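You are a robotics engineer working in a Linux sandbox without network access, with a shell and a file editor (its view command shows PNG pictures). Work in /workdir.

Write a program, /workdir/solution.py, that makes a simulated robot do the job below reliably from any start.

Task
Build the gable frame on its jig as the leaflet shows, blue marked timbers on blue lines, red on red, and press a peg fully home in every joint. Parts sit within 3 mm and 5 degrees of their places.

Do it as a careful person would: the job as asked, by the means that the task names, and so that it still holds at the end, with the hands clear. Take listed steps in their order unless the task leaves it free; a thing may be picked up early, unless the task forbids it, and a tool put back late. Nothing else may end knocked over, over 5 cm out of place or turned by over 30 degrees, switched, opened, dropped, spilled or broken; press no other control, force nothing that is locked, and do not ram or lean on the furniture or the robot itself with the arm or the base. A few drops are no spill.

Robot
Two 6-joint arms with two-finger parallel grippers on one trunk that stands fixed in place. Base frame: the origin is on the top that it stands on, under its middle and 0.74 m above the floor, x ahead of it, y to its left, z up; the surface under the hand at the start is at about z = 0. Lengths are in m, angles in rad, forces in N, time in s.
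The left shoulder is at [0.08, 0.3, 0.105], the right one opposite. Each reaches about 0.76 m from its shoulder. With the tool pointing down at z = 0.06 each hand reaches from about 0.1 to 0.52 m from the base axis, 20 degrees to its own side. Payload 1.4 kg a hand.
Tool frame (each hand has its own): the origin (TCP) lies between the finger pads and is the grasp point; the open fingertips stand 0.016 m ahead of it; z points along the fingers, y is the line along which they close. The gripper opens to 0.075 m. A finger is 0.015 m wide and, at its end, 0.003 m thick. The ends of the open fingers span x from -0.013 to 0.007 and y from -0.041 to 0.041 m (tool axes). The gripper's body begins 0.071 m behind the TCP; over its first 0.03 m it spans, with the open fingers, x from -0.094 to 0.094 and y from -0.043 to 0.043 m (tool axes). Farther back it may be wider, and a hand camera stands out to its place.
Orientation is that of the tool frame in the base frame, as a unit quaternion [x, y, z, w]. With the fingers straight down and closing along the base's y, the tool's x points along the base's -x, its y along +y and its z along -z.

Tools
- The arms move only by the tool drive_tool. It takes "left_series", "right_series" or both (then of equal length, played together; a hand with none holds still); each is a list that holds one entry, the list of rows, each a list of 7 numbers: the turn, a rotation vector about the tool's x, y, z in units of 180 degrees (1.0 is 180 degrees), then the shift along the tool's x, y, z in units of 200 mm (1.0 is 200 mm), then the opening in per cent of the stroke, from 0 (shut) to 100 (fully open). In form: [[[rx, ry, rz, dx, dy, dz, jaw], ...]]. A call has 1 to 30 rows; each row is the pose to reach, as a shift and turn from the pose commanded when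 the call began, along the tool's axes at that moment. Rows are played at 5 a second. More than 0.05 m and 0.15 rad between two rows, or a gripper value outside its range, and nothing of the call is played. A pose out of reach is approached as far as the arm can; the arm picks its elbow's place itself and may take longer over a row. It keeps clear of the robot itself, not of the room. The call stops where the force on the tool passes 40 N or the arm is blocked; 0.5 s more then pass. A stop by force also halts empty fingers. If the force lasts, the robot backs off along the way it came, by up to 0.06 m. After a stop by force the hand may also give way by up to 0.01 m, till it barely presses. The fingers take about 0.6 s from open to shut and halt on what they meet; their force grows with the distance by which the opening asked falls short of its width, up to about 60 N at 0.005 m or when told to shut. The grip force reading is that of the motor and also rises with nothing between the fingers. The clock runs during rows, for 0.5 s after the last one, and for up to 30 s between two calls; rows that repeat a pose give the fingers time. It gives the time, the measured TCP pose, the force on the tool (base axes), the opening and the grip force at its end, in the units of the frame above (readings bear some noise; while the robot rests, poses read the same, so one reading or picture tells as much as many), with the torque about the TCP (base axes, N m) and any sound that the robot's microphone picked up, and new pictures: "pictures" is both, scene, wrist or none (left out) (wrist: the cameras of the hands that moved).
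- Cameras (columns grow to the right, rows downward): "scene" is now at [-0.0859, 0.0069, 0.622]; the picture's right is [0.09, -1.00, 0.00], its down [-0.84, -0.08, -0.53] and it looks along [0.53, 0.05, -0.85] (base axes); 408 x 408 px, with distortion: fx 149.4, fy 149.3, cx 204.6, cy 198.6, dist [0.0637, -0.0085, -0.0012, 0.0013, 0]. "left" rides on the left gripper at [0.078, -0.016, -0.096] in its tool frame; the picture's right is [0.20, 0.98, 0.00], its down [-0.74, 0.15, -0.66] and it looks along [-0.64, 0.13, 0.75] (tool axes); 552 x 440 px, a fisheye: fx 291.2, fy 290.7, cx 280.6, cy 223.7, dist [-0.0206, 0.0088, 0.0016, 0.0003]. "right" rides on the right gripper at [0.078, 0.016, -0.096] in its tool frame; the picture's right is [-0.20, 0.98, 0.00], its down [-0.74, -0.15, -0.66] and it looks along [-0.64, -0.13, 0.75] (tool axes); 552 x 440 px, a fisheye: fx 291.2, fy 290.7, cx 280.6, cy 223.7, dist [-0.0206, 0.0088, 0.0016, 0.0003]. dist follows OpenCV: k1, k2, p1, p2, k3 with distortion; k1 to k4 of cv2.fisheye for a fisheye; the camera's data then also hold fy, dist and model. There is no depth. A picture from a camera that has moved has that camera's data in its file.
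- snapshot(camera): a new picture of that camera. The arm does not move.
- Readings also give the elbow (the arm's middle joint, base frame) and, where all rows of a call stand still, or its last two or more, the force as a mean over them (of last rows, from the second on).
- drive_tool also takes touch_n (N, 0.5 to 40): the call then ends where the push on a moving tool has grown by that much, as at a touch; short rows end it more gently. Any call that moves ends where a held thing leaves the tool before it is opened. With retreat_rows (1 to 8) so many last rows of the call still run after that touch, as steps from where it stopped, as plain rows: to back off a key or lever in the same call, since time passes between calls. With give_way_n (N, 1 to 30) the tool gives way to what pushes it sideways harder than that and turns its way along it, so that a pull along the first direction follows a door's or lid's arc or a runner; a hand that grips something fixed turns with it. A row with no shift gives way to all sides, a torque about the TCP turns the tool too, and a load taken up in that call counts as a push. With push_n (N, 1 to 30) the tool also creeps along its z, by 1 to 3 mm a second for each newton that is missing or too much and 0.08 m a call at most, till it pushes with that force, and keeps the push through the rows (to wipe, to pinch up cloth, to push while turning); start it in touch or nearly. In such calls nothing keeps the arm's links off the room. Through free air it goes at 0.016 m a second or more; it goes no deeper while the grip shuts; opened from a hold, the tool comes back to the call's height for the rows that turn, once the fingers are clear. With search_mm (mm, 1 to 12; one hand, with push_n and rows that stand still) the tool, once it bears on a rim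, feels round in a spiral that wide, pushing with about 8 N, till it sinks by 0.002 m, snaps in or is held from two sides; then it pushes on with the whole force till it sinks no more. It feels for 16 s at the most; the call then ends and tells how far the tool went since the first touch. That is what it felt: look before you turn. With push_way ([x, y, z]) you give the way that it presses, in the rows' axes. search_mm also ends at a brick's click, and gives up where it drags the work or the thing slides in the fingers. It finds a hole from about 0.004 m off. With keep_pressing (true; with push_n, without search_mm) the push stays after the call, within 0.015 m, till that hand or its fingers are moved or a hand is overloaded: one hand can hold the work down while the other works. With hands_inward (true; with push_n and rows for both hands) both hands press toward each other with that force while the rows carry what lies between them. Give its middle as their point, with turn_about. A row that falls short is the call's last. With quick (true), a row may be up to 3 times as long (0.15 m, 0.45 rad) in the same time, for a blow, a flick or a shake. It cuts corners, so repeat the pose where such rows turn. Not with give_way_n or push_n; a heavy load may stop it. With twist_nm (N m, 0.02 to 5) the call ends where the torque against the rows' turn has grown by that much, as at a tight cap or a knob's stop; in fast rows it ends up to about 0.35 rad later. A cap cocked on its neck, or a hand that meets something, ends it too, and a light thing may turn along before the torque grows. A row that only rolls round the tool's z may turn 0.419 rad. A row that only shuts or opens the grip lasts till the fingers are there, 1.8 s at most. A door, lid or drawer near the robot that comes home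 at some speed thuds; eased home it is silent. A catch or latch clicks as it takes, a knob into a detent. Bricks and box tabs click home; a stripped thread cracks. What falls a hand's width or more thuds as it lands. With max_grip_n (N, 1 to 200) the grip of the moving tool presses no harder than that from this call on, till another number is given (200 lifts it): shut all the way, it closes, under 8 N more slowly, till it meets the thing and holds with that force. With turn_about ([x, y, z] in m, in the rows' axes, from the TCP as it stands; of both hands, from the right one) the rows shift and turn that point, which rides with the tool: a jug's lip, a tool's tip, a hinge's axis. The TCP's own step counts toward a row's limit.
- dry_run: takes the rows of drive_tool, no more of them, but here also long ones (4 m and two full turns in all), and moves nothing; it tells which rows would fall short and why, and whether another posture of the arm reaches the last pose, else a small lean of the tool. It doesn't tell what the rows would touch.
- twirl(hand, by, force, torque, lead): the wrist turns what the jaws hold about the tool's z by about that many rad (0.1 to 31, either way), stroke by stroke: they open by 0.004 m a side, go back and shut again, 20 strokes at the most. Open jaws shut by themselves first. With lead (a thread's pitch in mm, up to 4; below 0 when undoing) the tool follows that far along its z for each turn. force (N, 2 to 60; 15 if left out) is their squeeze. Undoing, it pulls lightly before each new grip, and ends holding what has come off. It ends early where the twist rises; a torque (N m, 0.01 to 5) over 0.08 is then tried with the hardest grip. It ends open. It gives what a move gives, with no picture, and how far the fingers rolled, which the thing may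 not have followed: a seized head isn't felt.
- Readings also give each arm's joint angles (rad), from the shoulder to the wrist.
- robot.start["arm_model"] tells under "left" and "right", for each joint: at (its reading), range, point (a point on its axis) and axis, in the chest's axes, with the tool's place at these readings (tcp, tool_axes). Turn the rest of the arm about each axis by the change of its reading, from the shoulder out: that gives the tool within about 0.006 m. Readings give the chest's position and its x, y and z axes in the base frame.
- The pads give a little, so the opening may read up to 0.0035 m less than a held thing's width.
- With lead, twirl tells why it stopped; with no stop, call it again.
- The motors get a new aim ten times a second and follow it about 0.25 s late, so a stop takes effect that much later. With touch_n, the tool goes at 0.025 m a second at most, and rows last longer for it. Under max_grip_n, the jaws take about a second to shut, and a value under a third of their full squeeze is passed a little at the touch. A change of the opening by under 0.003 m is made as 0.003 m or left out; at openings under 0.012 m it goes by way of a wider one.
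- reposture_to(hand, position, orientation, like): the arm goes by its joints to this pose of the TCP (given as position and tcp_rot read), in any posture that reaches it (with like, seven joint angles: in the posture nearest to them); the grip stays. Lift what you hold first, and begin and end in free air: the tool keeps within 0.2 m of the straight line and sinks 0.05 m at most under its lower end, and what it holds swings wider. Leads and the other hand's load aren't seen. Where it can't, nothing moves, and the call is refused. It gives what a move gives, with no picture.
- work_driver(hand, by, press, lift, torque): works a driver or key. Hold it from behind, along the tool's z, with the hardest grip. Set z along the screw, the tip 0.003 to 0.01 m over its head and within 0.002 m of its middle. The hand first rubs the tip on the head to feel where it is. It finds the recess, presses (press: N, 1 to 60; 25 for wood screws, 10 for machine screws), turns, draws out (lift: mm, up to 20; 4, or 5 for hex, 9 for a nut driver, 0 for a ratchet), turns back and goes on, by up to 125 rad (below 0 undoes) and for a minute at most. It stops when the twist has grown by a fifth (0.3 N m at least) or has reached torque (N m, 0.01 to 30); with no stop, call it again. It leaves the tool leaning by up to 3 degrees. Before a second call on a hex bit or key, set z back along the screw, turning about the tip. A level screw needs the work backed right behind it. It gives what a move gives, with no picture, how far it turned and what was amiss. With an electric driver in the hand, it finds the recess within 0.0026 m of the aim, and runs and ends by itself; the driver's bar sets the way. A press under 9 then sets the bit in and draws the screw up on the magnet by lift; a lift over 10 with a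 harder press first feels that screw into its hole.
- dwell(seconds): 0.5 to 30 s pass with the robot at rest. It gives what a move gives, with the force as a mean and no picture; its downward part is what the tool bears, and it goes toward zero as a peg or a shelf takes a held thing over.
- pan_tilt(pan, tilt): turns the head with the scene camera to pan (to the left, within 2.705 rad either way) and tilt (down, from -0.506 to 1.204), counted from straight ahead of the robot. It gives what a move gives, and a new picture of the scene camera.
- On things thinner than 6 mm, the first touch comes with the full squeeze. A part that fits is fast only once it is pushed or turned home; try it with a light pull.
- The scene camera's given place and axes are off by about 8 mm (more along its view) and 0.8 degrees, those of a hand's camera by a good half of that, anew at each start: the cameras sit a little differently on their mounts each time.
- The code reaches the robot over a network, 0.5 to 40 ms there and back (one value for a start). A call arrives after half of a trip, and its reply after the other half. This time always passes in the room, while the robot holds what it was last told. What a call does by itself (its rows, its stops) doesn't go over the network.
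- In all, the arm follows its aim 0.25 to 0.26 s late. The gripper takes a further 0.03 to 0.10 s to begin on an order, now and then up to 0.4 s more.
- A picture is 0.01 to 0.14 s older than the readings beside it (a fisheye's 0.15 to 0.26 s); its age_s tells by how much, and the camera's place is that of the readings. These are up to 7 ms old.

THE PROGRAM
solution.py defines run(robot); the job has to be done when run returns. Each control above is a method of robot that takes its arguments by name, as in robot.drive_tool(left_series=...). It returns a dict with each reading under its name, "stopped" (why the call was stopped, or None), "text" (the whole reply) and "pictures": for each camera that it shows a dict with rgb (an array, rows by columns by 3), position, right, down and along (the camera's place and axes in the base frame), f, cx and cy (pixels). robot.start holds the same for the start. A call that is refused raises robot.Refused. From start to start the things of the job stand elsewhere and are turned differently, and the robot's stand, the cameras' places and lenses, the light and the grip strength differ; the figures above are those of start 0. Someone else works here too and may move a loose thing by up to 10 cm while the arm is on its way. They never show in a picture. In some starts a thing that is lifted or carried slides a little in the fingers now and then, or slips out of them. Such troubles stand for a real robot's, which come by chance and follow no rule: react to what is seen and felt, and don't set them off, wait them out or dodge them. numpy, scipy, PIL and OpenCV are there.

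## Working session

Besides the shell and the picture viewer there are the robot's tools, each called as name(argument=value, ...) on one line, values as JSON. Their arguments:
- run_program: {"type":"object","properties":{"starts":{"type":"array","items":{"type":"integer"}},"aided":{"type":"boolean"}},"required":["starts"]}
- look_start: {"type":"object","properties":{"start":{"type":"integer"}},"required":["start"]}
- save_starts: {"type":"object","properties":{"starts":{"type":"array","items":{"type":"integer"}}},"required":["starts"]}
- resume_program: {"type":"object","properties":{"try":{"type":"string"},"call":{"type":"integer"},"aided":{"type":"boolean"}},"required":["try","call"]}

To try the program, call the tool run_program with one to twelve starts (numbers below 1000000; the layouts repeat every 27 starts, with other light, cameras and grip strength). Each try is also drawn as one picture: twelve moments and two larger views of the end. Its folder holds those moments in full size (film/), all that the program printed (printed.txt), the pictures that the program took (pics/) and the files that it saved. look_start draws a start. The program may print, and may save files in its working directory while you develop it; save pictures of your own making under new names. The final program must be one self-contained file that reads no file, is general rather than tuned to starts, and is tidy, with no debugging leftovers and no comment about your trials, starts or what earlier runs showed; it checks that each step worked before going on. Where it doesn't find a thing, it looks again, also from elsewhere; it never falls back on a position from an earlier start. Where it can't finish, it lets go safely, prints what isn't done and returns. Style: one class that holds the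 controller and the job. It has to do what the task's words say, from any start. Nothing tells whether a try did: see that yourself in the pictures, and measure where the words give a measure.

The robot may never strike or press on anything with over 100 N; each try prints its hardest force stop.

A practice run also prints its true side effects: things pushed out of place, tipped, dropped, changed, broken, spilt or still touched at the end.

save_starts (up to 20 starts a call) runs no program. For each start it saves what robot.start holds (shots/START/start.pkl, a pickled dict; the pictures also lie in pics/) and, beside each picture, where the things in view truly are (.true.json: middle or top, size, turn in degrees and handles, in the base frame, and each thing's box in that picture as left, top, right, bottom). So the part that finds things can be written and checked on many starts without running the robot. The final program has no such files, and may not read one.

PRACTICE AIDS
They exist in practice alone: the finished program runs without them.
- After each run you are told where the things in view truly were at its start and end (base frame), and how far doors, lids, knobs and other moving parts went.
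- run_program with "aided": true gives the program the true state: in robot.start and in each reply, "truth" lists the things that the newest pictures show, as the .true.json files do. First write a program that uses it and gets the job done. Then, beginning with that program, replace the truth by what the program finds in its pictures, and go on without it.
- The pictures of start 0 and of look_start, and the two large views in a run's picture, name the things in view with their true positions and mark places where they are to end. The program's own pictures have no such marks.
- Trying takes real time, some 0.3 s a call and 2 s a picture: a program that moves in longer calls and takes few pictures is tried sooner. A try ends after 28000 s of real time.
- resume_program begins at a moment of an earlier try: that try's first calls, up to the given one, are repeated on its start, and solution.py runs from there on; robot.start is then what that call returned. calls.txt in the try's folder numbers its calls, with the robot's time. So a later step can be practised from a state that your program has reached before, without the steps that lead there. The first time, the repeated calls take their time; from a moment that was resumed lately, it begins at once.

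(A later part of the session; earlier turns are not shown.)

```bash
cd /workdir && ls src dev tmp runs | head -150 && wc -l src/*.py
```

```text
dev:
base0.py
base1.py
build.sh
cal1.py
cal2.py
cam.py
e1.py
e2.py
e3.py
e4.py
fake.py
fit5.py
hook.py
jigfit.py
kin.py
lib.py
mont.py
truth.py
x1.py
x2.py

runs:
002_start1
003_start0
004_start0
005_start0
005_start1
005_start2
005_start3
006_start0
006_start2
007_start0
008_start0
008_start1
008_start11
008_start12
008_start13
008_start2
008_start3
008_start4
008_start5
008_start6
008_start7
008_start8
009_start0
010_start0

src:
a_geometry.py
b_parts.py
c_vision.py
d_control.py
e_motion.py
f_survey.py
g_grasp.py
h_timbers.py

tmp:
a.png
all.py
b.png
cal004.pkl
fake
fits.pkl
fix.py
jig004.pkl
jig005_0.pkl
jig005_1.pkl
jig005_2.pkl
jig005_3.pkl
sight0.pkl
sight1.pkl
sight2.pkl
sight3.pkl
t1.py
t10.py
t11.py
t12.py
t13.py
t14.py
t15.py
t16.py
t17.py
t18.py
t19.py
t2.py
t20.py
t21.py
t22.py
t23.py
t3.py
t4.py
t5.py
t6.py
t7.py
t8.py
t9.py
  218 src/a_geometry.py
  170 src/b_parts.py
  319 src/c_vision.py
  147 src/d_control.py
  189 src/e_motion.py
  158 src/f_survey.py
   72 src/g_grasp.py
  135 src/h_timbers.py
 1408 total
```

```bash
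cd /workdir && cat src/a_geometry.py src/b_parts.py
```

```text
"""Builds the timber gable frame on its jig and presses a peg into every joint.

Both arms are first calibrated against the lines on the jig. Every timber and peg is then found
with the hand cameras, measured again in the hand, and steered to its place by sight.
Poses are 4x4 matrices in the base frame; twists are (rotation vector, shift) about a pivot.
"""
import itertools
from types import SimpleNamespace

import cv2
import numpy as np
from scipy.spatial.transform import Rotation

MM = 0.001
X, Y, Z = 0, 1, 2


# ---------------------------------------------------------------------------------- geometry

def spin(axis, angle):
    """Turn about one of the coordinate axes; takes arrays of angles too."""
    angle = np.asarray(angle, float)
    pose = np.zeros(angle.shape + (4, 4)) + np.eye(4)
    i, j = (axis + 1) % 3, (axis + 2) % 3
    pose[..., i, i] = pose[..., j, j] = np.cos(angle)
    pose[..., j, i], pose[..., i, j] = np.sin(angle), -np.sin(angle)
    return pose


def shift(x=0.0, y=0.0, z=0.0):
    """Pure shift; takes arrays too."""
    step = np.stack(np.broadcast_arrays(x, y, z), -1)
    pose = np.zeros(step.shape[:-1] + (4, 4)) + np.eye(4)
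    pose[..., :3, 3] = step
    return pose


def place(pose):
    return pose[..., :3, 3]


def heading(pose):
    return np.arctan2(pose[..., 1, 0], pose[..., 0, 0])


def level(pose, z):
    """The pose laid flat at height z."""
    return shift(pose[..., 0, 3], pose[..., 1, 3], z) @ spin(Z, heading(pose))


def apply(pose, points):
    return points @ np.swapaxes(pose[..., :3, :3], -1, -2) + pose[..., None, :3, 3]


def motion(twist, pivot):
    """The rigid motion that a twist about the pivot stands for."""
    twist = np.asarray(twist, float)
    pose = np.zeros(twist.shape[:-1] + (4, 4)) + np.eye(4)
    pose[..., :3, :3] = Rotation.from_rotvec(twist[..., :3]).as_matrix()
    pose[..., :3, 3] = pivot - pose[..., :3, :3] @ pivot + twist[..., 3:]
    return pose


def twist_between(start, end):
    """The twist about the start's origin that leads to the end."""
    turn = Rotation.from_matrix(end[..., :3, :3] @ np.swapaxes(start[..., :3, :3], -1, -2))
    return np.concatenate([turn.as_rotvec(), place(end) - place(start)], -1)


def norm(vectors):
    return np.linalg.norm(vectors, axis=-1)


def unit(vectors):
    return vectors / (norm(vectors)[..., None] + 1e-12)


def spread(turns, shifts, frame=np.eye(4)):
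    """Covariance of a twist from its standard deviations along the axes of a frame."""
    axes = np.kron(np.eye(2), frame[:3, :3])
    return axes @ np.diag(np.square(np.r_[turns, shifts])) @ axes.T


def around(corners, z, count=12):
    """Points at height z on the sides of a polygon, so many on each."""
    shares = np.linspace(0, 1, count, endpoint=False)[:, None, None]
    ring = (corners + (np.roll(corners, -1, 0) - corners) * shares).swapaxes(0, 1).reshape(-1, 2)
    return np.c_[ring, np.full(len(ring), z)]


def outside(corners, points):
    """About how far points lie outside a convex polygon, seen from above; negative within it."""
    along = unit(np.roll(corners, -1, 0) - corners)
    normals = np.c_[along[:, 1], -along[:, 0]]
    return (points[..., :2] @ normals.T - (corners * normals).sum(1)).max(-1)


def grid(*axes):
    """All combinations of the values, as one flat array for each axis."""
    return np.reshape(np.meshgrid(*axes, indexing="ij"), (len(axes), -1))


def eased(length):
    """Shares of a way that is so many full steps long, with a soft start and a softer end."""
    count = int(np.ceil(length + min(1.5 * length, 2.2) + 1e-6))
    steps = np.minimum(1, np.minimum(0.5 * np.arange(1, count + 1), 0.15 * 2.0**np.arange(count)[::-1]))
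    return np.cumsum(steps) / steps.sum()


inv = np.linalg.inv


# -------------------------------------------------------------------------------------- arms

SIDE = {"left": 1, "right": -1}
LOWER = np.array([-2.5, -1.53, 0.5, -1.5359, -1.5359, -2.059])  # the elbow is never let straight
UPPER = np.array([2.5, 2.05, 3.05, 1.5359, 1.5359, 2.059])
JOINT_AXES = (Z, Y, Y, Y, Z, Z)
SHOULDER, UPPER_ARM, FOREARM, ELBOW_RISE, WRIST = 0.02, 0.264, 0.245, 0.06, 0.074
FLANGE = shift(0.044, 0, 0.1663)
STROKE, FINGERTIP = 0.075, 0.016
STIFFNESS = np.array([80, 80, 80, 10, 10, 10])  # of the joints' servos (N m per rad)
DOWN = spin(Y, np.pi)
# Sections of a finger in the tool frame (mm): z, from x, to x, thickness.
FINGER = ((16, -8, 6, 3), (-8, -18, 7, 9), (-50, -47, 8, 31), (-66, -58, 8, 31))


def arm_base(hand):
    return np.array([0.06, 0.3 * SIDE[hand], 0.105])


def links(hand, q):
    """The frames of the six joints and of the tool."""
    q = np.moveaxis(q, -1, 0)
    steps = (shift(*arm_base(hand)) @ spin(Z, q[0]),
             shift(SHOULDER) @ spin(Y, q[1]),
             shift(z=UPPER_ARM) @ spin(Y, q[2] - np.pi / 2),
             shift(FOREARM, 0, ELBOW_RISE) @ spin(Y, q[3]),
             shift(WRIST) @ spin(Z, q[4]),
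             spin(Y, np.pi / 2) @ spin(Z, q[5]),
             FLANGE)
    return list(itertools.accumulate(steps, np.matmul))


def forward(hand, q):
    return links(hand, q)[-1]


def inverse(hand, tool):
    """Joint angles for a tool pose; NaN where the arm is too short."""
    wrist = place(tool @ inv(FLANGE)) - arm_base(hand)
    yaw = np.arctan2(wrist[..., 1], wrist[..., 0])
    local = spin(Z, -yaw) @ tool
    bend = np.arcsin(np.clip(local[..., 1, 2], -1, 1))
    pitch = np.arctan2(-local[..., 2, 2], local[..., 0, 2])
    out = norm(wrist[..., :2]) - SHOULDER - WRIST * np.cos(pitch)
    up = wrist[..., 2] + WRIST * np.sin(pitch)
    span, fore = np.hypot(out, up), np.hypot(FOREARM, ELBOW_RISE)
    with np.errstate(invalid="ignore"):
        lift = np.arctan2(out, up) - np.arccos((UPPER_ARM**2 + span**2 - fore**2) / (2 * UPPER_ARM * span))
        elbow = np.arccos((span**2 - UPPER_ARM**2 - fore**2) / (2 * UPPER_ARM * fore))
    elbow = elbow + np.arctan2(ELBOW_RISE, FOREARM)
    roll = heading(spin(Y, -np.pi / 2) @ spin(Z, -bend) @ spin(Y, -pitch) @ local)
    return np.stack([yaw, lift, elbow, pitch - lift - elbow + np.pi / 2, bend, roll], -1)


def slack(q):
    """How far the joints are from their limits; negative where the pose is out of reach."""
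    return np.nan_to_num(np.minimum(q - LOWER, UPPER - q).min(-1), nan=-1.0)


def jacobian(hand, q, pivot):
    """Twist about the pivot for each joint, as columns."""
    frames = links(hand, q)
    axes = np.stack([frame[..., :3, axis] for frame, axis in zip(frames, JOINT_AXES)], -2)
    levers = pivot[..., None, :] - np.stack([place(frame) for frame in frames[:6]], -2)
    return np.swapaxes(np.concatenate([axes, np.cross(axes, levers)], -1), -1, -2)


def gravity_torque(hand, q):
    """Rough torque of the arm's own weight on each joint, which makes the links sag."""
    frames = links(hand, q)
    torque = 0.0
    for last, centre, mass in ((1, (0, 0, 0.13), 1.4), (2, (0.12, 0, 0.03), 1.0),
                               (3, (0.05, 0, 0), 0.7), (5, (0, 0, 0.07), 0.75)):
        lift = jacobian(hand, q, place(frames[last] @ shift(*centre)))[..., 5, :]
        torque = torque - 9.81 * mass * lift * (np.arange(6) <= last)
    return torque


def upright(hand, position, pitch=0.0, roll=0.0, lean=0.0):
    """A tool pose that points down, then is pitched away from its arm, leaned and rolled."""
    position = np.asarray(position, float)
    out = position - arm_base(hand)
    return (shift(*np.moveaxis(position, -1, 0)) @ spin(Z, np.arctan2(out[..., 1], out[..., 0]))
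            @ spin(Y, -np.asarray(pitch)) @ spin(X, lean) @ DOWN @ spin(Z, roll))


def finger_points(openings):
    """Close-set points on the fingers at these openings, and a few on the body, in the tool frame."""
    z, x0, x1, thick = (np.interp([16, 12, 8, 3, -2, -8, -15, -23, -34], [s[0] for s in FINGER[::-1]], column) * MM
                        for column in np.transpose(FINGER[::-1]))
    points = [np.stack(np.broadcast_arrays(np.linspace(x0, x1, 6), side * (opening / 2 + out * thick), z), -1)
              for opening in openings for side in (-1, 1) for out in (0, 1)]
    return np.vstack([np.reshape(points, (-1, 3)), gripper_solids(0)[0]])


def gripper_solids(opening):
    """The fingers and the gripper's body in the tool frame, each as two rings of points."""
    def ring(z, x0, x1, y0, y1):
        return around(np.array([(x0, y0), (x1, y0), (x1, y1), (x0, y1)]) * MM, z * MM, 3)

    solids = [np.vstack([ring(-66, -94, 14, -48, 48), ring(-110, -94, 14, -48, 48)])]
    for side in (-1, 1):
        rings = [ring(z, x0, x1, side * opening / MM / 2, side * (opening / MM / 2 + thick))
                 for z, x0, x1, thick in FINGER]
        solids += [np.vstack(pair) for pair in zip(rings, rings[1:])]
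    return solids


# ------------------------------------------------------------------------------ jig and parts
# The jig's frame lies on its top face in the middle of the tie beam, with x toward the apex and
# y toward the blue side. A timber's frame lies in the middle of its top face, x along it.
# A peg's frame lies on its axis where the head meets the shank, with z toward the tip.

HALF, HEIGHT = 11 * MM, 20 * MM
HOLE_RADIUS, NOTCH_PLAY, MARK_HALF = 4.2 * MM, 0.4 * MM, (11 * MM, 9 * MM)
HEAD, SHANK, HEAD_RADIUS, SHANK_RADIUS, TIP_RADIUS = np.array([17, 18, 6.5, 4, 2.6]) * MM
BOARD = np.array([[-153, -204], [185, -204], [185, 204], [-153, 204]]) * MM
BOARD_TOP, PIN_RADIUS, PIN_HEIGHT = 12 * MM, 5 * MM, 8 * MM
PINS = np.array([(x, side * y) for side in (1, -1)
                 for x, y in ((0, 191), (-17, 135), (17, 75), (-121, 88), (-121, 122))]) * MM
RED, WHITE, BLUE, WOOD, OAK = range(5)

# In the leaflet's order: middle (mm) and heading (degrees) on the jig, length along the centre
# line (mm), slant of the two ends, colour, and place of the mark (mm).
TIMBERS = {
    "tie beam": ((0, 0), 90, 370, (0, 0), WHITE, None),
    "blue post": ((-62, 105), 0, 146, (0, 0), BLUE, -51.5),
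    "red post": ((-62, -105), 0, 146, (0, 0), RED, -51.5),
    "blue brace": ((-32.5, 72.5), -45, 123, (1, -1), BLUE, 0),
    "red brace": ((-32.5, -72.5), 45, 123, (-1, 1), RED, 0),
    "blue rafter": ((62.3, 87.7), -45, 270, (0, 0), BLUE, -35),
    "red rafter": ((62.3, -87.7), 45, 270, (0, 0), RED, -35),
    "collar beam": ((72, 0), 90, 187.1, (-1, 1), WHITE, None),
}
# Lower timber, upper timber, and the place of the peg on the jig (mm).
JOINTS = [("blue rafter", "red rafter", (150, 0))] + [
    (lower.format(colour), upper.format(colour), (x, side * y))
    for lower, upper, x, y in (("{} rafter", "collar beam", 72, 78), ("tie beam", "{} rafter", 0, 150),
                               ("tie beam", "{} post", 0, 105), ("tie beam", "{} brace", 0, 40),
                               ("{} post", "{} brace", -65, 105))
    for colour, side in (("red", -1), ("blue", 1))]


def trace(corners, z, channel, skip=()):
    """Edge points round a polygon, as rows of place, direction and picture channel.

    The brighter side of an edge lies to the left of its direction."""
    rows = []
    for i, (a, b) in enumerate(zip(corners, np.roll(corners, -1, 0))):
        length = norm(b - a)
        count = int(length / (5 * MM if length > 35 * MM else 3 * MM))
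        if i not in skip:
            rows += [[*(a + unit(b - a) * at), z, *unit(b - a), 0, channel]
                     for at in np.linspace(3 * MM, length - 3 * MM, count * (count > 2))]
    return np.array(rows).reshape(-1, 7)


def rim(centre, count=16):
    """Edge points round a peg hole."""
    angle = np.arange(count) * 2 * np.pi / count
    out = np.stack([np.cos(angle), np.sin(angle), 0 * angle], -1)
    return np.c_[centre + HOLE_RADIUS * out, np.cross(out, [0, 0, 1]), np.full(count, WOOD)]


def moved(pose, edges):
    return np.c_[apply(pose, edges[:, :3]), edges[:, 3:6] @ pose[:3, :3].T, edges[:, 6]]


def strip(start, end):
    """Corners of a stretch of timber between two cuts, each given as place and slant."""
    return np.array([(at + slant * y, y) for (at, slant), y in
                     ((start, -HALF), (end, -HALF), (end, HALF), (start, HALF))])


def flat_thing(name, outline, height, faces, holes, colour=WHITE, mark=None):
    """A timber or the peg block: its top faces, holes and mark give the edges that a camera sees."""
    holes = np.array(holes)
    edges = [trace(face, 0, WOOD) for face in faces] + [rim(hole) for hole in holes]
    keys = [(WHITE, hole) for hole in holes]
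    if mark is not None:
        corners = np.array([(-1, -1), (-1, 1), (1, 1), (1, -1)]) * MARK_HALF + (mark, 0)
        edges = [part[np.abs(part[:, 0] - mark) > MARK_HALF[0] + 2 * MM] for part in edges]
        edges.append(trace(corners, 0, WOOD, skip=(1, 3)))
        keys.append((colour, np.array([mark, 0, 0])))
    return SimpleNamespace(name=name, outline=outline, height=height, faces=faces, holes=holes, keys=keys,
                           edges=np.vstack(edges), pose=None, last_seen=None, seated=False)


def block_model():
    outline = np.array([(-1, -1), (1, -1), (1, 1), (-1, 1)]) * (107.5 * MM, 35 * MM)
    holes = [(x * MM, y * MM, 0) for x in range(-90, 91, 36) for y in (-18, 18)]
    return flat_thing("peg block", outline, 26 * MM, [outline], holes)


def timber_model(name):
    """A timber with its notches, its seat on the jig, and the timber that it meets at each hole."""
    middle, angle, length, slants, colour, mark = TIMBERS[name]
    seat = shift(*np.multiply(middle, MM), HEIGHT) @ spin(Z, np.radians(angle))
    ends = [(-length * MM / 2, slants[0]), (length * MM / 2, slants[1])]
    holes, cuts, mates = [], list(ends), []
    for lower, upper, at in JOINTS:
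        if name in (lower, upper):
            along = (inv(seat) @ [*np.multiply(at, MM), 0, 1])[0]
            holes.append((along, 0, -HEIGHT / 2 if name == lower else 0))
            mates.append(upper if name == lower else lower)
            if name == lower:
                cross = np.radians(TIMBERS[upper][1] - angle)
                reach = (HALF + NOTCH_PLAY) / abs(np.sin(cross))
                cuts += [(min(along + way * reach, ends[1][0]), 1 / np.tan(cross)) for way in (-1, 1)]
    cuts.sort()
    faces = [strip(a, b) for a, b in zip(cuts[::2], cuts[1::2]) if b[0] - a[0] > MM]
    timber = flat_thing(name, strip(*ends), HEIGHT, faces, holes, colour, mark if mark is None else mark * MM)
    timber.seat, timber.mates, timber.colour, timber.length = seat, mates, colour, length * MM
    return timber


def jig_lines(timbers):
    """Points on the outlines that are drawn on the jig, away from their crossings."""
    parts = [moved(t.seat @ shift(z=-HEIGHT), trace(t.outline, 0, t.colour)) for t in timbers]
    gaps = [[np.abs(outside(other.outline, apply(inv(other.seat), part[:, :3]))) > 4 * MM
             for other in timbers if other is not timber] for part, timber in zip(parts, timbers)]
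    return np.vstack([part[np.all(gap, 0)] for part, gap in zip(parts, gaps)])


def peg_outline():
    """Edge points of a peg's silhouette as rows of place and direction: across, in depth, and along the peg."""
    rows = [(side * radius, 0, z * MM, 0, 0, side) for side in (1, -1)
            for radius, stations in ((HEAD_RADIUS, range(-14, 0, 3)), (SHANK_RADIUS, range(5, 15, 3))) for z in stations]
    for z, radius, way, angles in ((-HEAD, HEAD_RADIUS, -1, (-0.8, -0.4, 0, 0.4, 0.8)),
                                   (0, HEAD_RADIUS, 1, (-1, 1)), (SHANK, TIP_RADIUS, 1, (-0.6, 0, 0.6))):
        rows += [(radius * np.sin(a), way * radius * np.cos(a), z, -way * np.cos(a), np.sin(a), 0) for a in angles]
    return np.array(rows)


PEG_OUTLINE, PEG_STATIONS = peg_outline(), np.linspace(-HEAD, SHANK - 2 * MM, 12)


def new_peg(pose, score):
    return SimpleNamespace(name="peg", pose=pose, score=score, seated=False)


def spine(pose):
    """Points along a peg's axis, from the head to the tip."""
    return apply(pose, np.outer(PEG_STATIONS, [0, 0, 1]))


def overlap(pose, other):
    """Whether two pegs at these poses would take up the same room, seen from above."""
    return norm(spine(pose)[:, None, :2] - spine(other)[:, :2]).min() < 6 * MM


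def resting(relief, x, y, yaw, tilt):
    """Poses of a peg that lies on the relief with its tip toward the heading yaw, and down by tilt."""
    poses = shift(x, y) @ spin(Z, yaw) @ spin(Y, np.pi / 2 + np.asarray(tilt))
    axis = spine(poses)
    radii = np.where(PEG_STATIONS < 2 * MM, HEAD_RADIUS, SHANK_RADIUS) * np.cos(tilt)[..., None]
    return shift(z=(height(relief, axis) + radii - axis[..., 2]).max(-1)) @ poses


def cell(points):
    """Column and row in a relief, which is a map of heights over the table at a millimetre a cell."""
    return np.clip(np.round(points[..., :2] / MM + (150, 800)).astype(np.int32), 0, (999, 1599))


def height(relief, points):
    column, row = np.moveaxis(cell(points), -1, 0)
    return relief[row, column] * MM


def solids(thing, pose):
    """The thing as prisms, each given by the ring of points round either of its ends."""
    if thing.name != "peg":
        return [apply(pose, np.vstack([around(thing.outline, z) for z in (0, -thing.height)]))]
    ring = rim(0, 8)[:, :3] / HOLE_RADIUS
    return [apply(pose, np.vstack([radius * ring, radius * ring + (0, 0, end)]))
            for radius, end in ((HEAD_RADIUS, -HEAD), (SHANK_RADIUS, SHANK))]
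```

```bash
cd /workdir && cat src/c_vision.py
```

```text
# ------------------------------------------------------------------------------------ vision

def camera_pose(picture):
    pose = shift(*picture["position"])
    pose[:3, :3] = Rotation.from_matrix(np.transpose([picture[k] for k in ("right", "down", "along")])).as_matrix()
    return pose


def project(view, points):
    """Pixels of points of the base frame."""
    lens, k = view.picture, view.picture["dist"]
    x, y, z = np.moveaxis((points - place(view.pose)) @ view.pose[:3, :3], -1, 0)
    if lens["model"] == "fisheye":
        radius = np.hypot(x, y) + 1e-12
        angle = np.minimum(np.arctan2(radius, z), 1.7)
        scale = angle * np.polyval([*k[::-1], 1], angle**2) / radius
    else:
        z = np.maximum(z, MM)
        scale = np.polyval([k[1], k[0], 1], np.minimum((x * x + y * y) / (z * z), 4)) / z
    return np.stack([lens["cx"] + lens["f"] * x * scale, lens["cy"] + lens["fy"] * y * scale], -1)


def unproject(view, pixels, z):
    """Where the rays of a hand camera's pixels meet the level z."""
    lens = view.picture
    flat = (np.asarray(pixels, float) - (lens["cx"], lens["cy"])) / (lens["f"], lens["fy"])
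    angle = bent = norm(flat)[..., None]
    for _ in range(4):
        angle = bent / np.polyval([*lens["dist"][::-1], 1], angle**2)
    rays = np.concatenate([np.sin(angle) * unit(flat), np.cos(angle)], -1) @ view.pose[:3, :3].T
    return place(view.pose) + rays * (z - view.pose[2, 3]) / np.minimum(rays[..., 2:], -1e-3)


def sample(image, pixels):
    """Values of an image at any array of pixels; zero outside of it."""
    count = pixels.size // 2
    flat = np.resize(pixels.astype(np.float32), (count // 1024 + 1, 1024, 2))
    values = cv2.remap(image, flat, None, cv2.INTER_LINEAR).reshape(-1, *image.shape[2:])
    return values[:count].reshape(pixels.shape[:-1] + image.shape[2:])


def blur(image, sigma):
    return cv2.GaussianBlur(image, (0, 0), sigma)


def channels(rgb):
    """One value for each kind of edge: red, white and blue lines, and pale wood."""
    red, green, blue = np.moveaxis(rgb, -1, 0)
    return np.stack([red, green, blue, (red + green) / 2])


def tints(rgb):
    """Red over green and green over blue, as logarithms."""
    return -np.diff(np.log(rgb + 4), axis=-1)


def oak_map(rgb, board_tint):
    """How much each pixel looks like a peg, from 0 to 1: redder than table and timbers, yellower than the jig."""
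    redder, yellower = np.moveaxis(tints(blur(rgb.astype(np.float32), 0.8)) - np.float32(board_tint), -1, 0)
    return np.clip(np.minimum((redder - 0.38 * yellower + 0.115) / 0.13, (yellower - 0.3 * redder) / 0.1), 0, 1)


def colours(view, pixels):
    return sample(view.picture["rgb"].astype(np.float32), pixels)


def visible(view, points):
    return sample(view.free, project(view, points)) > 0


def steepness(eye, points):
    """Sine of the angle at which the eye looks down on the points; zero where an arm's foot hides them."""
    rays = points - eye
    sines = -unit(rays)[..., 2]
    for foot in (arm_base(hand)[:2] for hand in SIDE):
        share = np.clip(((foot - eye[..., :2]) * unit(rays[..., :2])).sum(-1) / norm(rays[..., :2]), 0, 1)
        sines = sines * (norm(eye[..., :2] + share[..., None] * rays[..., :2] - foot) > 0.05)
    return sines


def line_maps(rgb):
    """How much each pixel looks like a thin red, white or blue line."""
    logs = blur(np.log(rgb.astype(np.float32) + 8), 0.8)
    red, green, blue = np.moveaxis(cv2.morphologyEx(logs, cv2.MORPH_TOPHAT, np.ones((9, 9), np.uint8)), -1, 0)
    return np.clip(np.dstack([2 * (red - 0.7 * blue - 0.08), (np.minimum(red, green) - 0.15) * (blue > 0.6 * red),
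                              1.5 * (blue - red - 0.08)]), 0, 1)


def hide(view, free, prisms, margin=3):
    """A copy of the mask of free pixels, without what these prisms cover."""
    free = free.copy()
    for prism in prisms:
        top, bottom = np.split(np.round(project(view, prism)).astype(np.int32), 2)
        sides = np.stack([top, np.roll(top, -1, 0), np.roll(bottom, -1, 0), bottom], 1)
        for polygon in (top, bottom, *sides):
            cv2.fillPoly(free, [polygon], 0)
        cv2.polylines(free, [top, bottom, *sides], True, 0, 2 * margin)
    return free


def find_edges(view, edges, radius):
    """Looks across each edge point for its edge: gives pixels, normals and contrasts."""
    pixels = project(view, edges[:, :3])
    along = unit(project(view, edges[:, :3] + MM * edges[:, 3:6]) - pixels)
    normal = np.c_[along[:, 1], -along[:, 0]]
    offsets = np.arange(-radius - 4, radius + 4.1, 0.5)
    grid = (pixels[:, None, None] + normal[:, None, None] * offsets[:, None, None]
            + along[:, None, None] * np.array([[-1.5], [0], [1.5]]))
    taps = np.arange(-8, 9) / 2
    ridge = (1 - (taps / 1.6)**2) * np.exp(-(taps / 1.6)**2 / 2)
    response = np.zeros((len(edges), len(offsets) - 16), np.float32)
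    for channel in np.unique(edges[:, 6]).astype(int):
        rows = edges[:, 6] == channel
        kernel = ridge - ridge.mean() if channel < WOOD else taps * np.exp(-taps**2 / 1.5)
        if channel == OAK:
            profile = sample(view.oak, grid[rows]).mean(2) / 2
        else:
            profile = channels(colours(view, grid[rows]).mean(2))[channel]
            profile /= profile.max(1, keepdims=True) + 10
        response[rows] = cv2.filter2D(profile, -1, kernel[None] / kernel[kernel > 0].sum())[:, 8:-8]
    offsets = offsets[9:-9]
    before, middle, after = response[:, :-2], response[:, 1:-1], response[:, 2:]
    peaks = middle * (middle >= before) * (middle >= after)
    best = np.arange(len(edges)), (peaks * np.exp(-(offsets / radius)**2)).argmax(1)
    fine = (before[best] - after[best]) / np.minimum(before[best] - 2 * middle[best] + after[best], -1e-6) / 4
    return pixels + normal * (offsets[best[1]] + np.clip(fine, -0.5, 0.5))[:, None], normal, peaks[best]


def fit_edges(view, edges, free, pivot, cov, radii=(8, 4, 2.5, 2.5)):
    """Moves a set of edge points onto their edges in the picture, within a prior covariance.

    Gives the motion, its covariance, and the number and the share of the visible points that fit."""
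    twist, prior = np.zeros(6), inv(cov)
    fit = SimpleNamespace(motion=np.eye(4), cov=cov, count=0, share=0.0)
    for radius in radii:
        pixels = project(view, apply(fit.motion, edges[:, :3]))
        seen = edges[sample(free, pixels) > 0]
        if len(seen) < 6:
            return SimpleNamespace(motion=np.eye(4), cov=cov, count=0, share=0.0)
        found, normal, contrast = find_edges(view, moved(fit.motion, seen), radius)
        for _ in range(4):
            points = apply(fit.motion, seen[:, :3])
            nudged = project(view, points + np.vstack([np.zeros(3), 1e-5 * np.eye(3)])[:, None])
            miss, *rest = ((found - nudged) * normal).sum(-1)
            slope = (miss - rest).T / 1e-5
            rows = np.c_[np.cross(points - pivot - twist[3:], slope), slope]
            weight = np.clip(contrast / 0.08 - 0.5, 0, 1) / (1 + (miss / (radius / 5))**2)
            fit.cov = inv(rows.T @ (rows * weight[:, None]) + prior)
            twist = twist + fit.cov @ (rows.T @ (weight * miss) - prior @ twist)
            fit.motion = motion(twist, pivot)
        fit.count = int(((contrast > 0.06) & (np.abs(miss) < 1.0)).sum())
        fit.share = fit.count / len(seen)
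    return fit


def search_lines(view, lines, cov, rng):
    """Coarse search for the motion about the camera that puts the jig's lines onto the picture's."""
    maps, pivot, lines = line_maps(view.picture["rgb"]) * view.free[..., None], place(view.pose), lines[::2]
    root = np.linalg.cholesky(cov)
    twists, scale = 1.2 * rng.normal(size=(5000, 6)) @ root.T, 0.4
    for sigma in (5, 4, 4, 3, 3, 2, 2, 1.5):
        values = sample(blur(maps, sigma), project(view, apply(motion(twists, pivot), lines[:, :3])))
        score = np.sqrt(values[:, np.arange(len(lines)), lines[:, 6].astype(int)]).sum(1)
        best = twists[np.argsort(-score)[:40]]
        twists = np.vstack([best, np.repeat(best, 25, 0) + scale * rng.normal(size=(1000, 6)) @ root.T])
        scale *= 0.7
    return motion(twists[0], pivot)


def top_view(view, image, bounds, z, step):
    """The image as seen from above on the level z; rows run along x and columns along y."""
    (x0, x1), (y0, y1) = bounds
    xs, ys = np.meshgrid(np.arange(x0, x1, step), np.arange(y0, y1, step), indexing="ij")
    points = np.dstack([xs, ys, np.full_like(xs, z)])
    return sample(image, project(view, points)), points


def spot_jig(picture):
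    """Rough place and heading of the jig: in the scene picture it is darker than all four sides round it."""
    step = 4 * MM
    view = SimpleNamespace(picture=picture, pose=camera_pose(picture))
    shade, points = top_view(view, np.log(picture["rgb"][..., 1].astype(np.float32) + 8),
                             ((0.0, 0.9), (-0.5, 0.6)), BOARD_TOP, step)
    shade = np.clip(shade, *np.percentile(shade[20:150, 50:-50], (15, 55)))
    offsets = np.moveaxis(np.mgrid[-80:81, -80:81], 0, -1) * step
    found = []
    for angle in np.radians(np.arange(-20, 21, 2)):
        local = offsets @ spin(Z, angle)[:2, :2]
        beyond = np.dstack([BOARD.min(0) - local, local - BOARD.max(0)])
        depth, side = beyond.max(-1), beyond.argmax(-1)
        score = 0.0
        for nearest in (side == i for i in range(4)):
            inner, outer = nearest & (depth < 0) & (depth > -24 * MM), nearest & (depth > 0) & (depth < 16 * MM)
            score = score + np.sqrt(np.maximum(cv2.filter2D(shade, -1, outer / outer.sum() - inner / inner.sum()), 0))
        cell = np.unravel_index(score.argmax(), score.shape)
        found.append((score[cell], *points[cell][:2], angle))
    return np.array(max(found)[1:])


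def summits(score, least, most, apart=9):
    """Cells of the highest local maxima of a map."""
    cells = np.argwhere((score > least) & (score >= cv2.dilate(score, np.ones((apart, apart), np.uint8))))
    return tuple(cells[np.argsort(-score[tuple(cells.T)])[:most]].T)


def below(view, image, z):
    """The image from above on the level z, at a millimetre a cell, the cells' places, and which of them it shows."""
    reach = 1.7 * (view.pose[2, 3] - z) * np.array([-1, 1])
    values, points = top_view(view, image.astype(np.float32), place(view.pose)[:2, None] + reach, z, MM)
    return values, points, visible(view, points)


def find_keys(view):
    """Pixels of what looks like a hole in wood (under WHITE), a red mark or a blue mark."""
    rgb, points, shown = below(view, view.picture["rgb"], HEIGHT)
    shade = blur(np.log(channels(rgb)[WOOD] + 8), 1)
    ring = np.sort([np.roll(shade, np.round(1.5 * spot / MM).astype(int), (0, 1)) for spot in rim(0, 12)[:, :2]], 0)
    red, green, blue = np.moveaxis(blur(rgb, 5) + 8, -1, 0)
    scores = {WHITE: blur(ring[1] - blur(shade, 1.5), 1) * (green > 1.1 * blue),
              RED: (red - green) / (red + green) - 0.2, BLUE: (blue - red) / (blue + red) + 0.05}
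    shown = cv2.erode(np.uint8(shown), np.ones((9, 9), np.uint8))
    return {kind: project(view, points[summits(score * shown, 0.15, 25)]) for kind, score in scores.items()}


def key_places(views, kind, z):
    """The holes or marks of all views on the level z, each of them once."""
    points = np.vstack([unproject(view, view.keys[kind], z) for view in views])
    near = norm(points[:, None] - points) < 2.5 * MM
    return (near @ points / near.sum(1)[:, None])[~np.triu(near, 1).any(0)]


def exposed(view, thing, pose):
    """The thing's edge points at this pose, without those that the walls of its notches hide."""
    points, eye = thing.edges[:, :3], place(inv(pose) @ view.pose)
    passing = points + (eye - points) * (points[:, 2] / (points[:, 2] - eye[2]))[:, None]
    hidden = np.min([outside(face, passing) for face in thing.faces], 0) < MM
    return moved(pose, thing.edges[~hidden | (points[:, 2] == 0)])


def fit_thing(view, thing, pose, cov, pivot=None, **options):
    """Fits a thing to the picture; the evidence weighs the edge points that fit against those that do not."""
    edges = silhouette(view, pose) if thing.name == "peg" else exposed(view, thing, pose)
    fit = fit_edges(view, edges, view.free, place(pose) if pivot is None else pivot, cov, **options)
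    fit.pose = fit.motion @ pose
    fit.evidence = fit.count * (3 - 2 / max(fit.share, 0.01))
    return fit


def guess_poses(views, thing, ground):
    """Poses of a flat thing that put two of its holes or marks onto two in the pictures."""
    keys = [(key, key_places(views, kind, ground + thing.height + key[2])) for kind, key in thing.keys[::-1][:6]]
    poses = []
    for (a, starts), (b, ends) in itertools.combinations(keys, 2):
        spans = (ends - starts[:, None])[..., :2]
        i, j = np.nonzero(np.abs(norm(spans) - norm((b - a)[:2])) < 2.5 * MM + 0.02 * norm(b - a))
        turn = np.arctan2(*spans[i, j].T[::-1]) - np.arctan2(*(b - a)[1::-1])
        poses.append(shift(*((starts[i] + ends[j]) / 2).T) @ spin(Z, turn) @ shift(*-(a + b) / 2))
    return np.concatenate(poses)


def outline_score(view, thing, poses):
    """A quick count of the edge points that have the brighter side within, for each of many poses."""
    inward = 2 * MM * np.cross([0, 0, 1], thing.edges[::3, 3:6])
    pixels = project(view, np.stack([apply(poses, thing.edges[::3, :3] + way * inward) for way in (1, -1)]))
    inner, outer = channels(colours(view, pixels))[WOOD] + 8
    return ((np.clip(np.log(inner / outer) / 0.15, -1, 1) - 0.5) * sample(view.free, pixels).all(0)).sum(1)


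def well_marked(view, thing, pose):
    """Whether the thing's mark, if it is in view, has its colour."""
    kind, key = thing.keys[-1]
    point = apply(pose, key[None])
    if kind == WHITE or not visible(view, point)[0]:
        return True
    red, green, blue = colours(view, project(view, point))[0]
    return blue > 1.2 * red if kind == BLUE else red > 1.7 * green


def silhouette(view, poses):
    """The edge points of a peg's outline as the camera sees it, for one pose or many."""
    along, ray = poses[..., :3, 2], unit(place(poses) - place(view.pose))
    across = unit(np.cross(ray, along))
    depth = np.cross(across, along) * np.where((along * ray).sum(-1, keepdims=True) > 0, 1, -1)
    axes = np.stack([across, depth, along], -2)
    points = PEG_OUTLINE[:, :3] @ axes + place(poses)[..., None, :]
    return np.concatenate([points, PEG_OUTLINE[:, 3:] @ axes, np.full_like(points[..., :1], OAK)], -1)


def peg_score(view, poses, part=slice(None)):
    """How clearly the picture shows oak within a peg's outline and none round it, from -1 to 1."""
    edges = silhouette(view, poses)[..., part, :]
    inward = 1.3 * MM * unit(np.cross(place(view.pose) - edges[..., :3], edges[..., 3:6]))
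    pixels = project(view, np.stack([edges[..., :3] + inward, edges[..., :3] - inward]))
    inner, outer = sample(view.oak, pixels)
    shown = sample(view.free, pixels).all(0)
    return (np.tanh((inner - outer) / 0.4) * shown).sum(-1) / np.maximum(shown.sum(-1), 0.5 * shown.shape[-1])


def peg_spots(view):
    """Places of patches of oak that are seen steeply enough."""
    oak, points, shown = below(view, view.oak, 10 * MM)
    return points[summits(blur(oak * shown, 5) * (steepness(place(view.pose), points) > 0.55), 0.25, 20, 19)]


def search_peg(views, spot, relief, rng):
    """The score and the pose of the lying peg near a spot that best fits the views."""
    scale = np.array([6 * MM, 6 * MM, 0.5, 0.3])
    tries = np.r_[spot[:2], 0, 0] + scale * rng.normal(size=(1600, 4))
    tries[:, 2] = rng.uniform(-np.pi, np.pi, len(tries))
    uneven = np.ptp(height(relief, spot + 6 * rim(0)[:, :3])) > 0
    for _ in range(7):
        tries[:, 3] = np.clip(tries[:, 3], -0.8, 0.8) * (np.abs(tries[:, 3]) > 0.2) * uneven
        poses = resting(relief, *tries.T)
        score = np.sort([peg_score(view, poses) for view in views], 0)[-3:].mean(0) - 0.05 * (tries[:, 3] != 0)
        order, scale = np.argsort(-score)[:25], 0.6 * scale
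        tries = np.vstack([tries[order], np.repeat(tries[order], 12, 0) + scale * rng.normal(size=(300, 4))])
    return score[order[0]], poses[order[0]]
```

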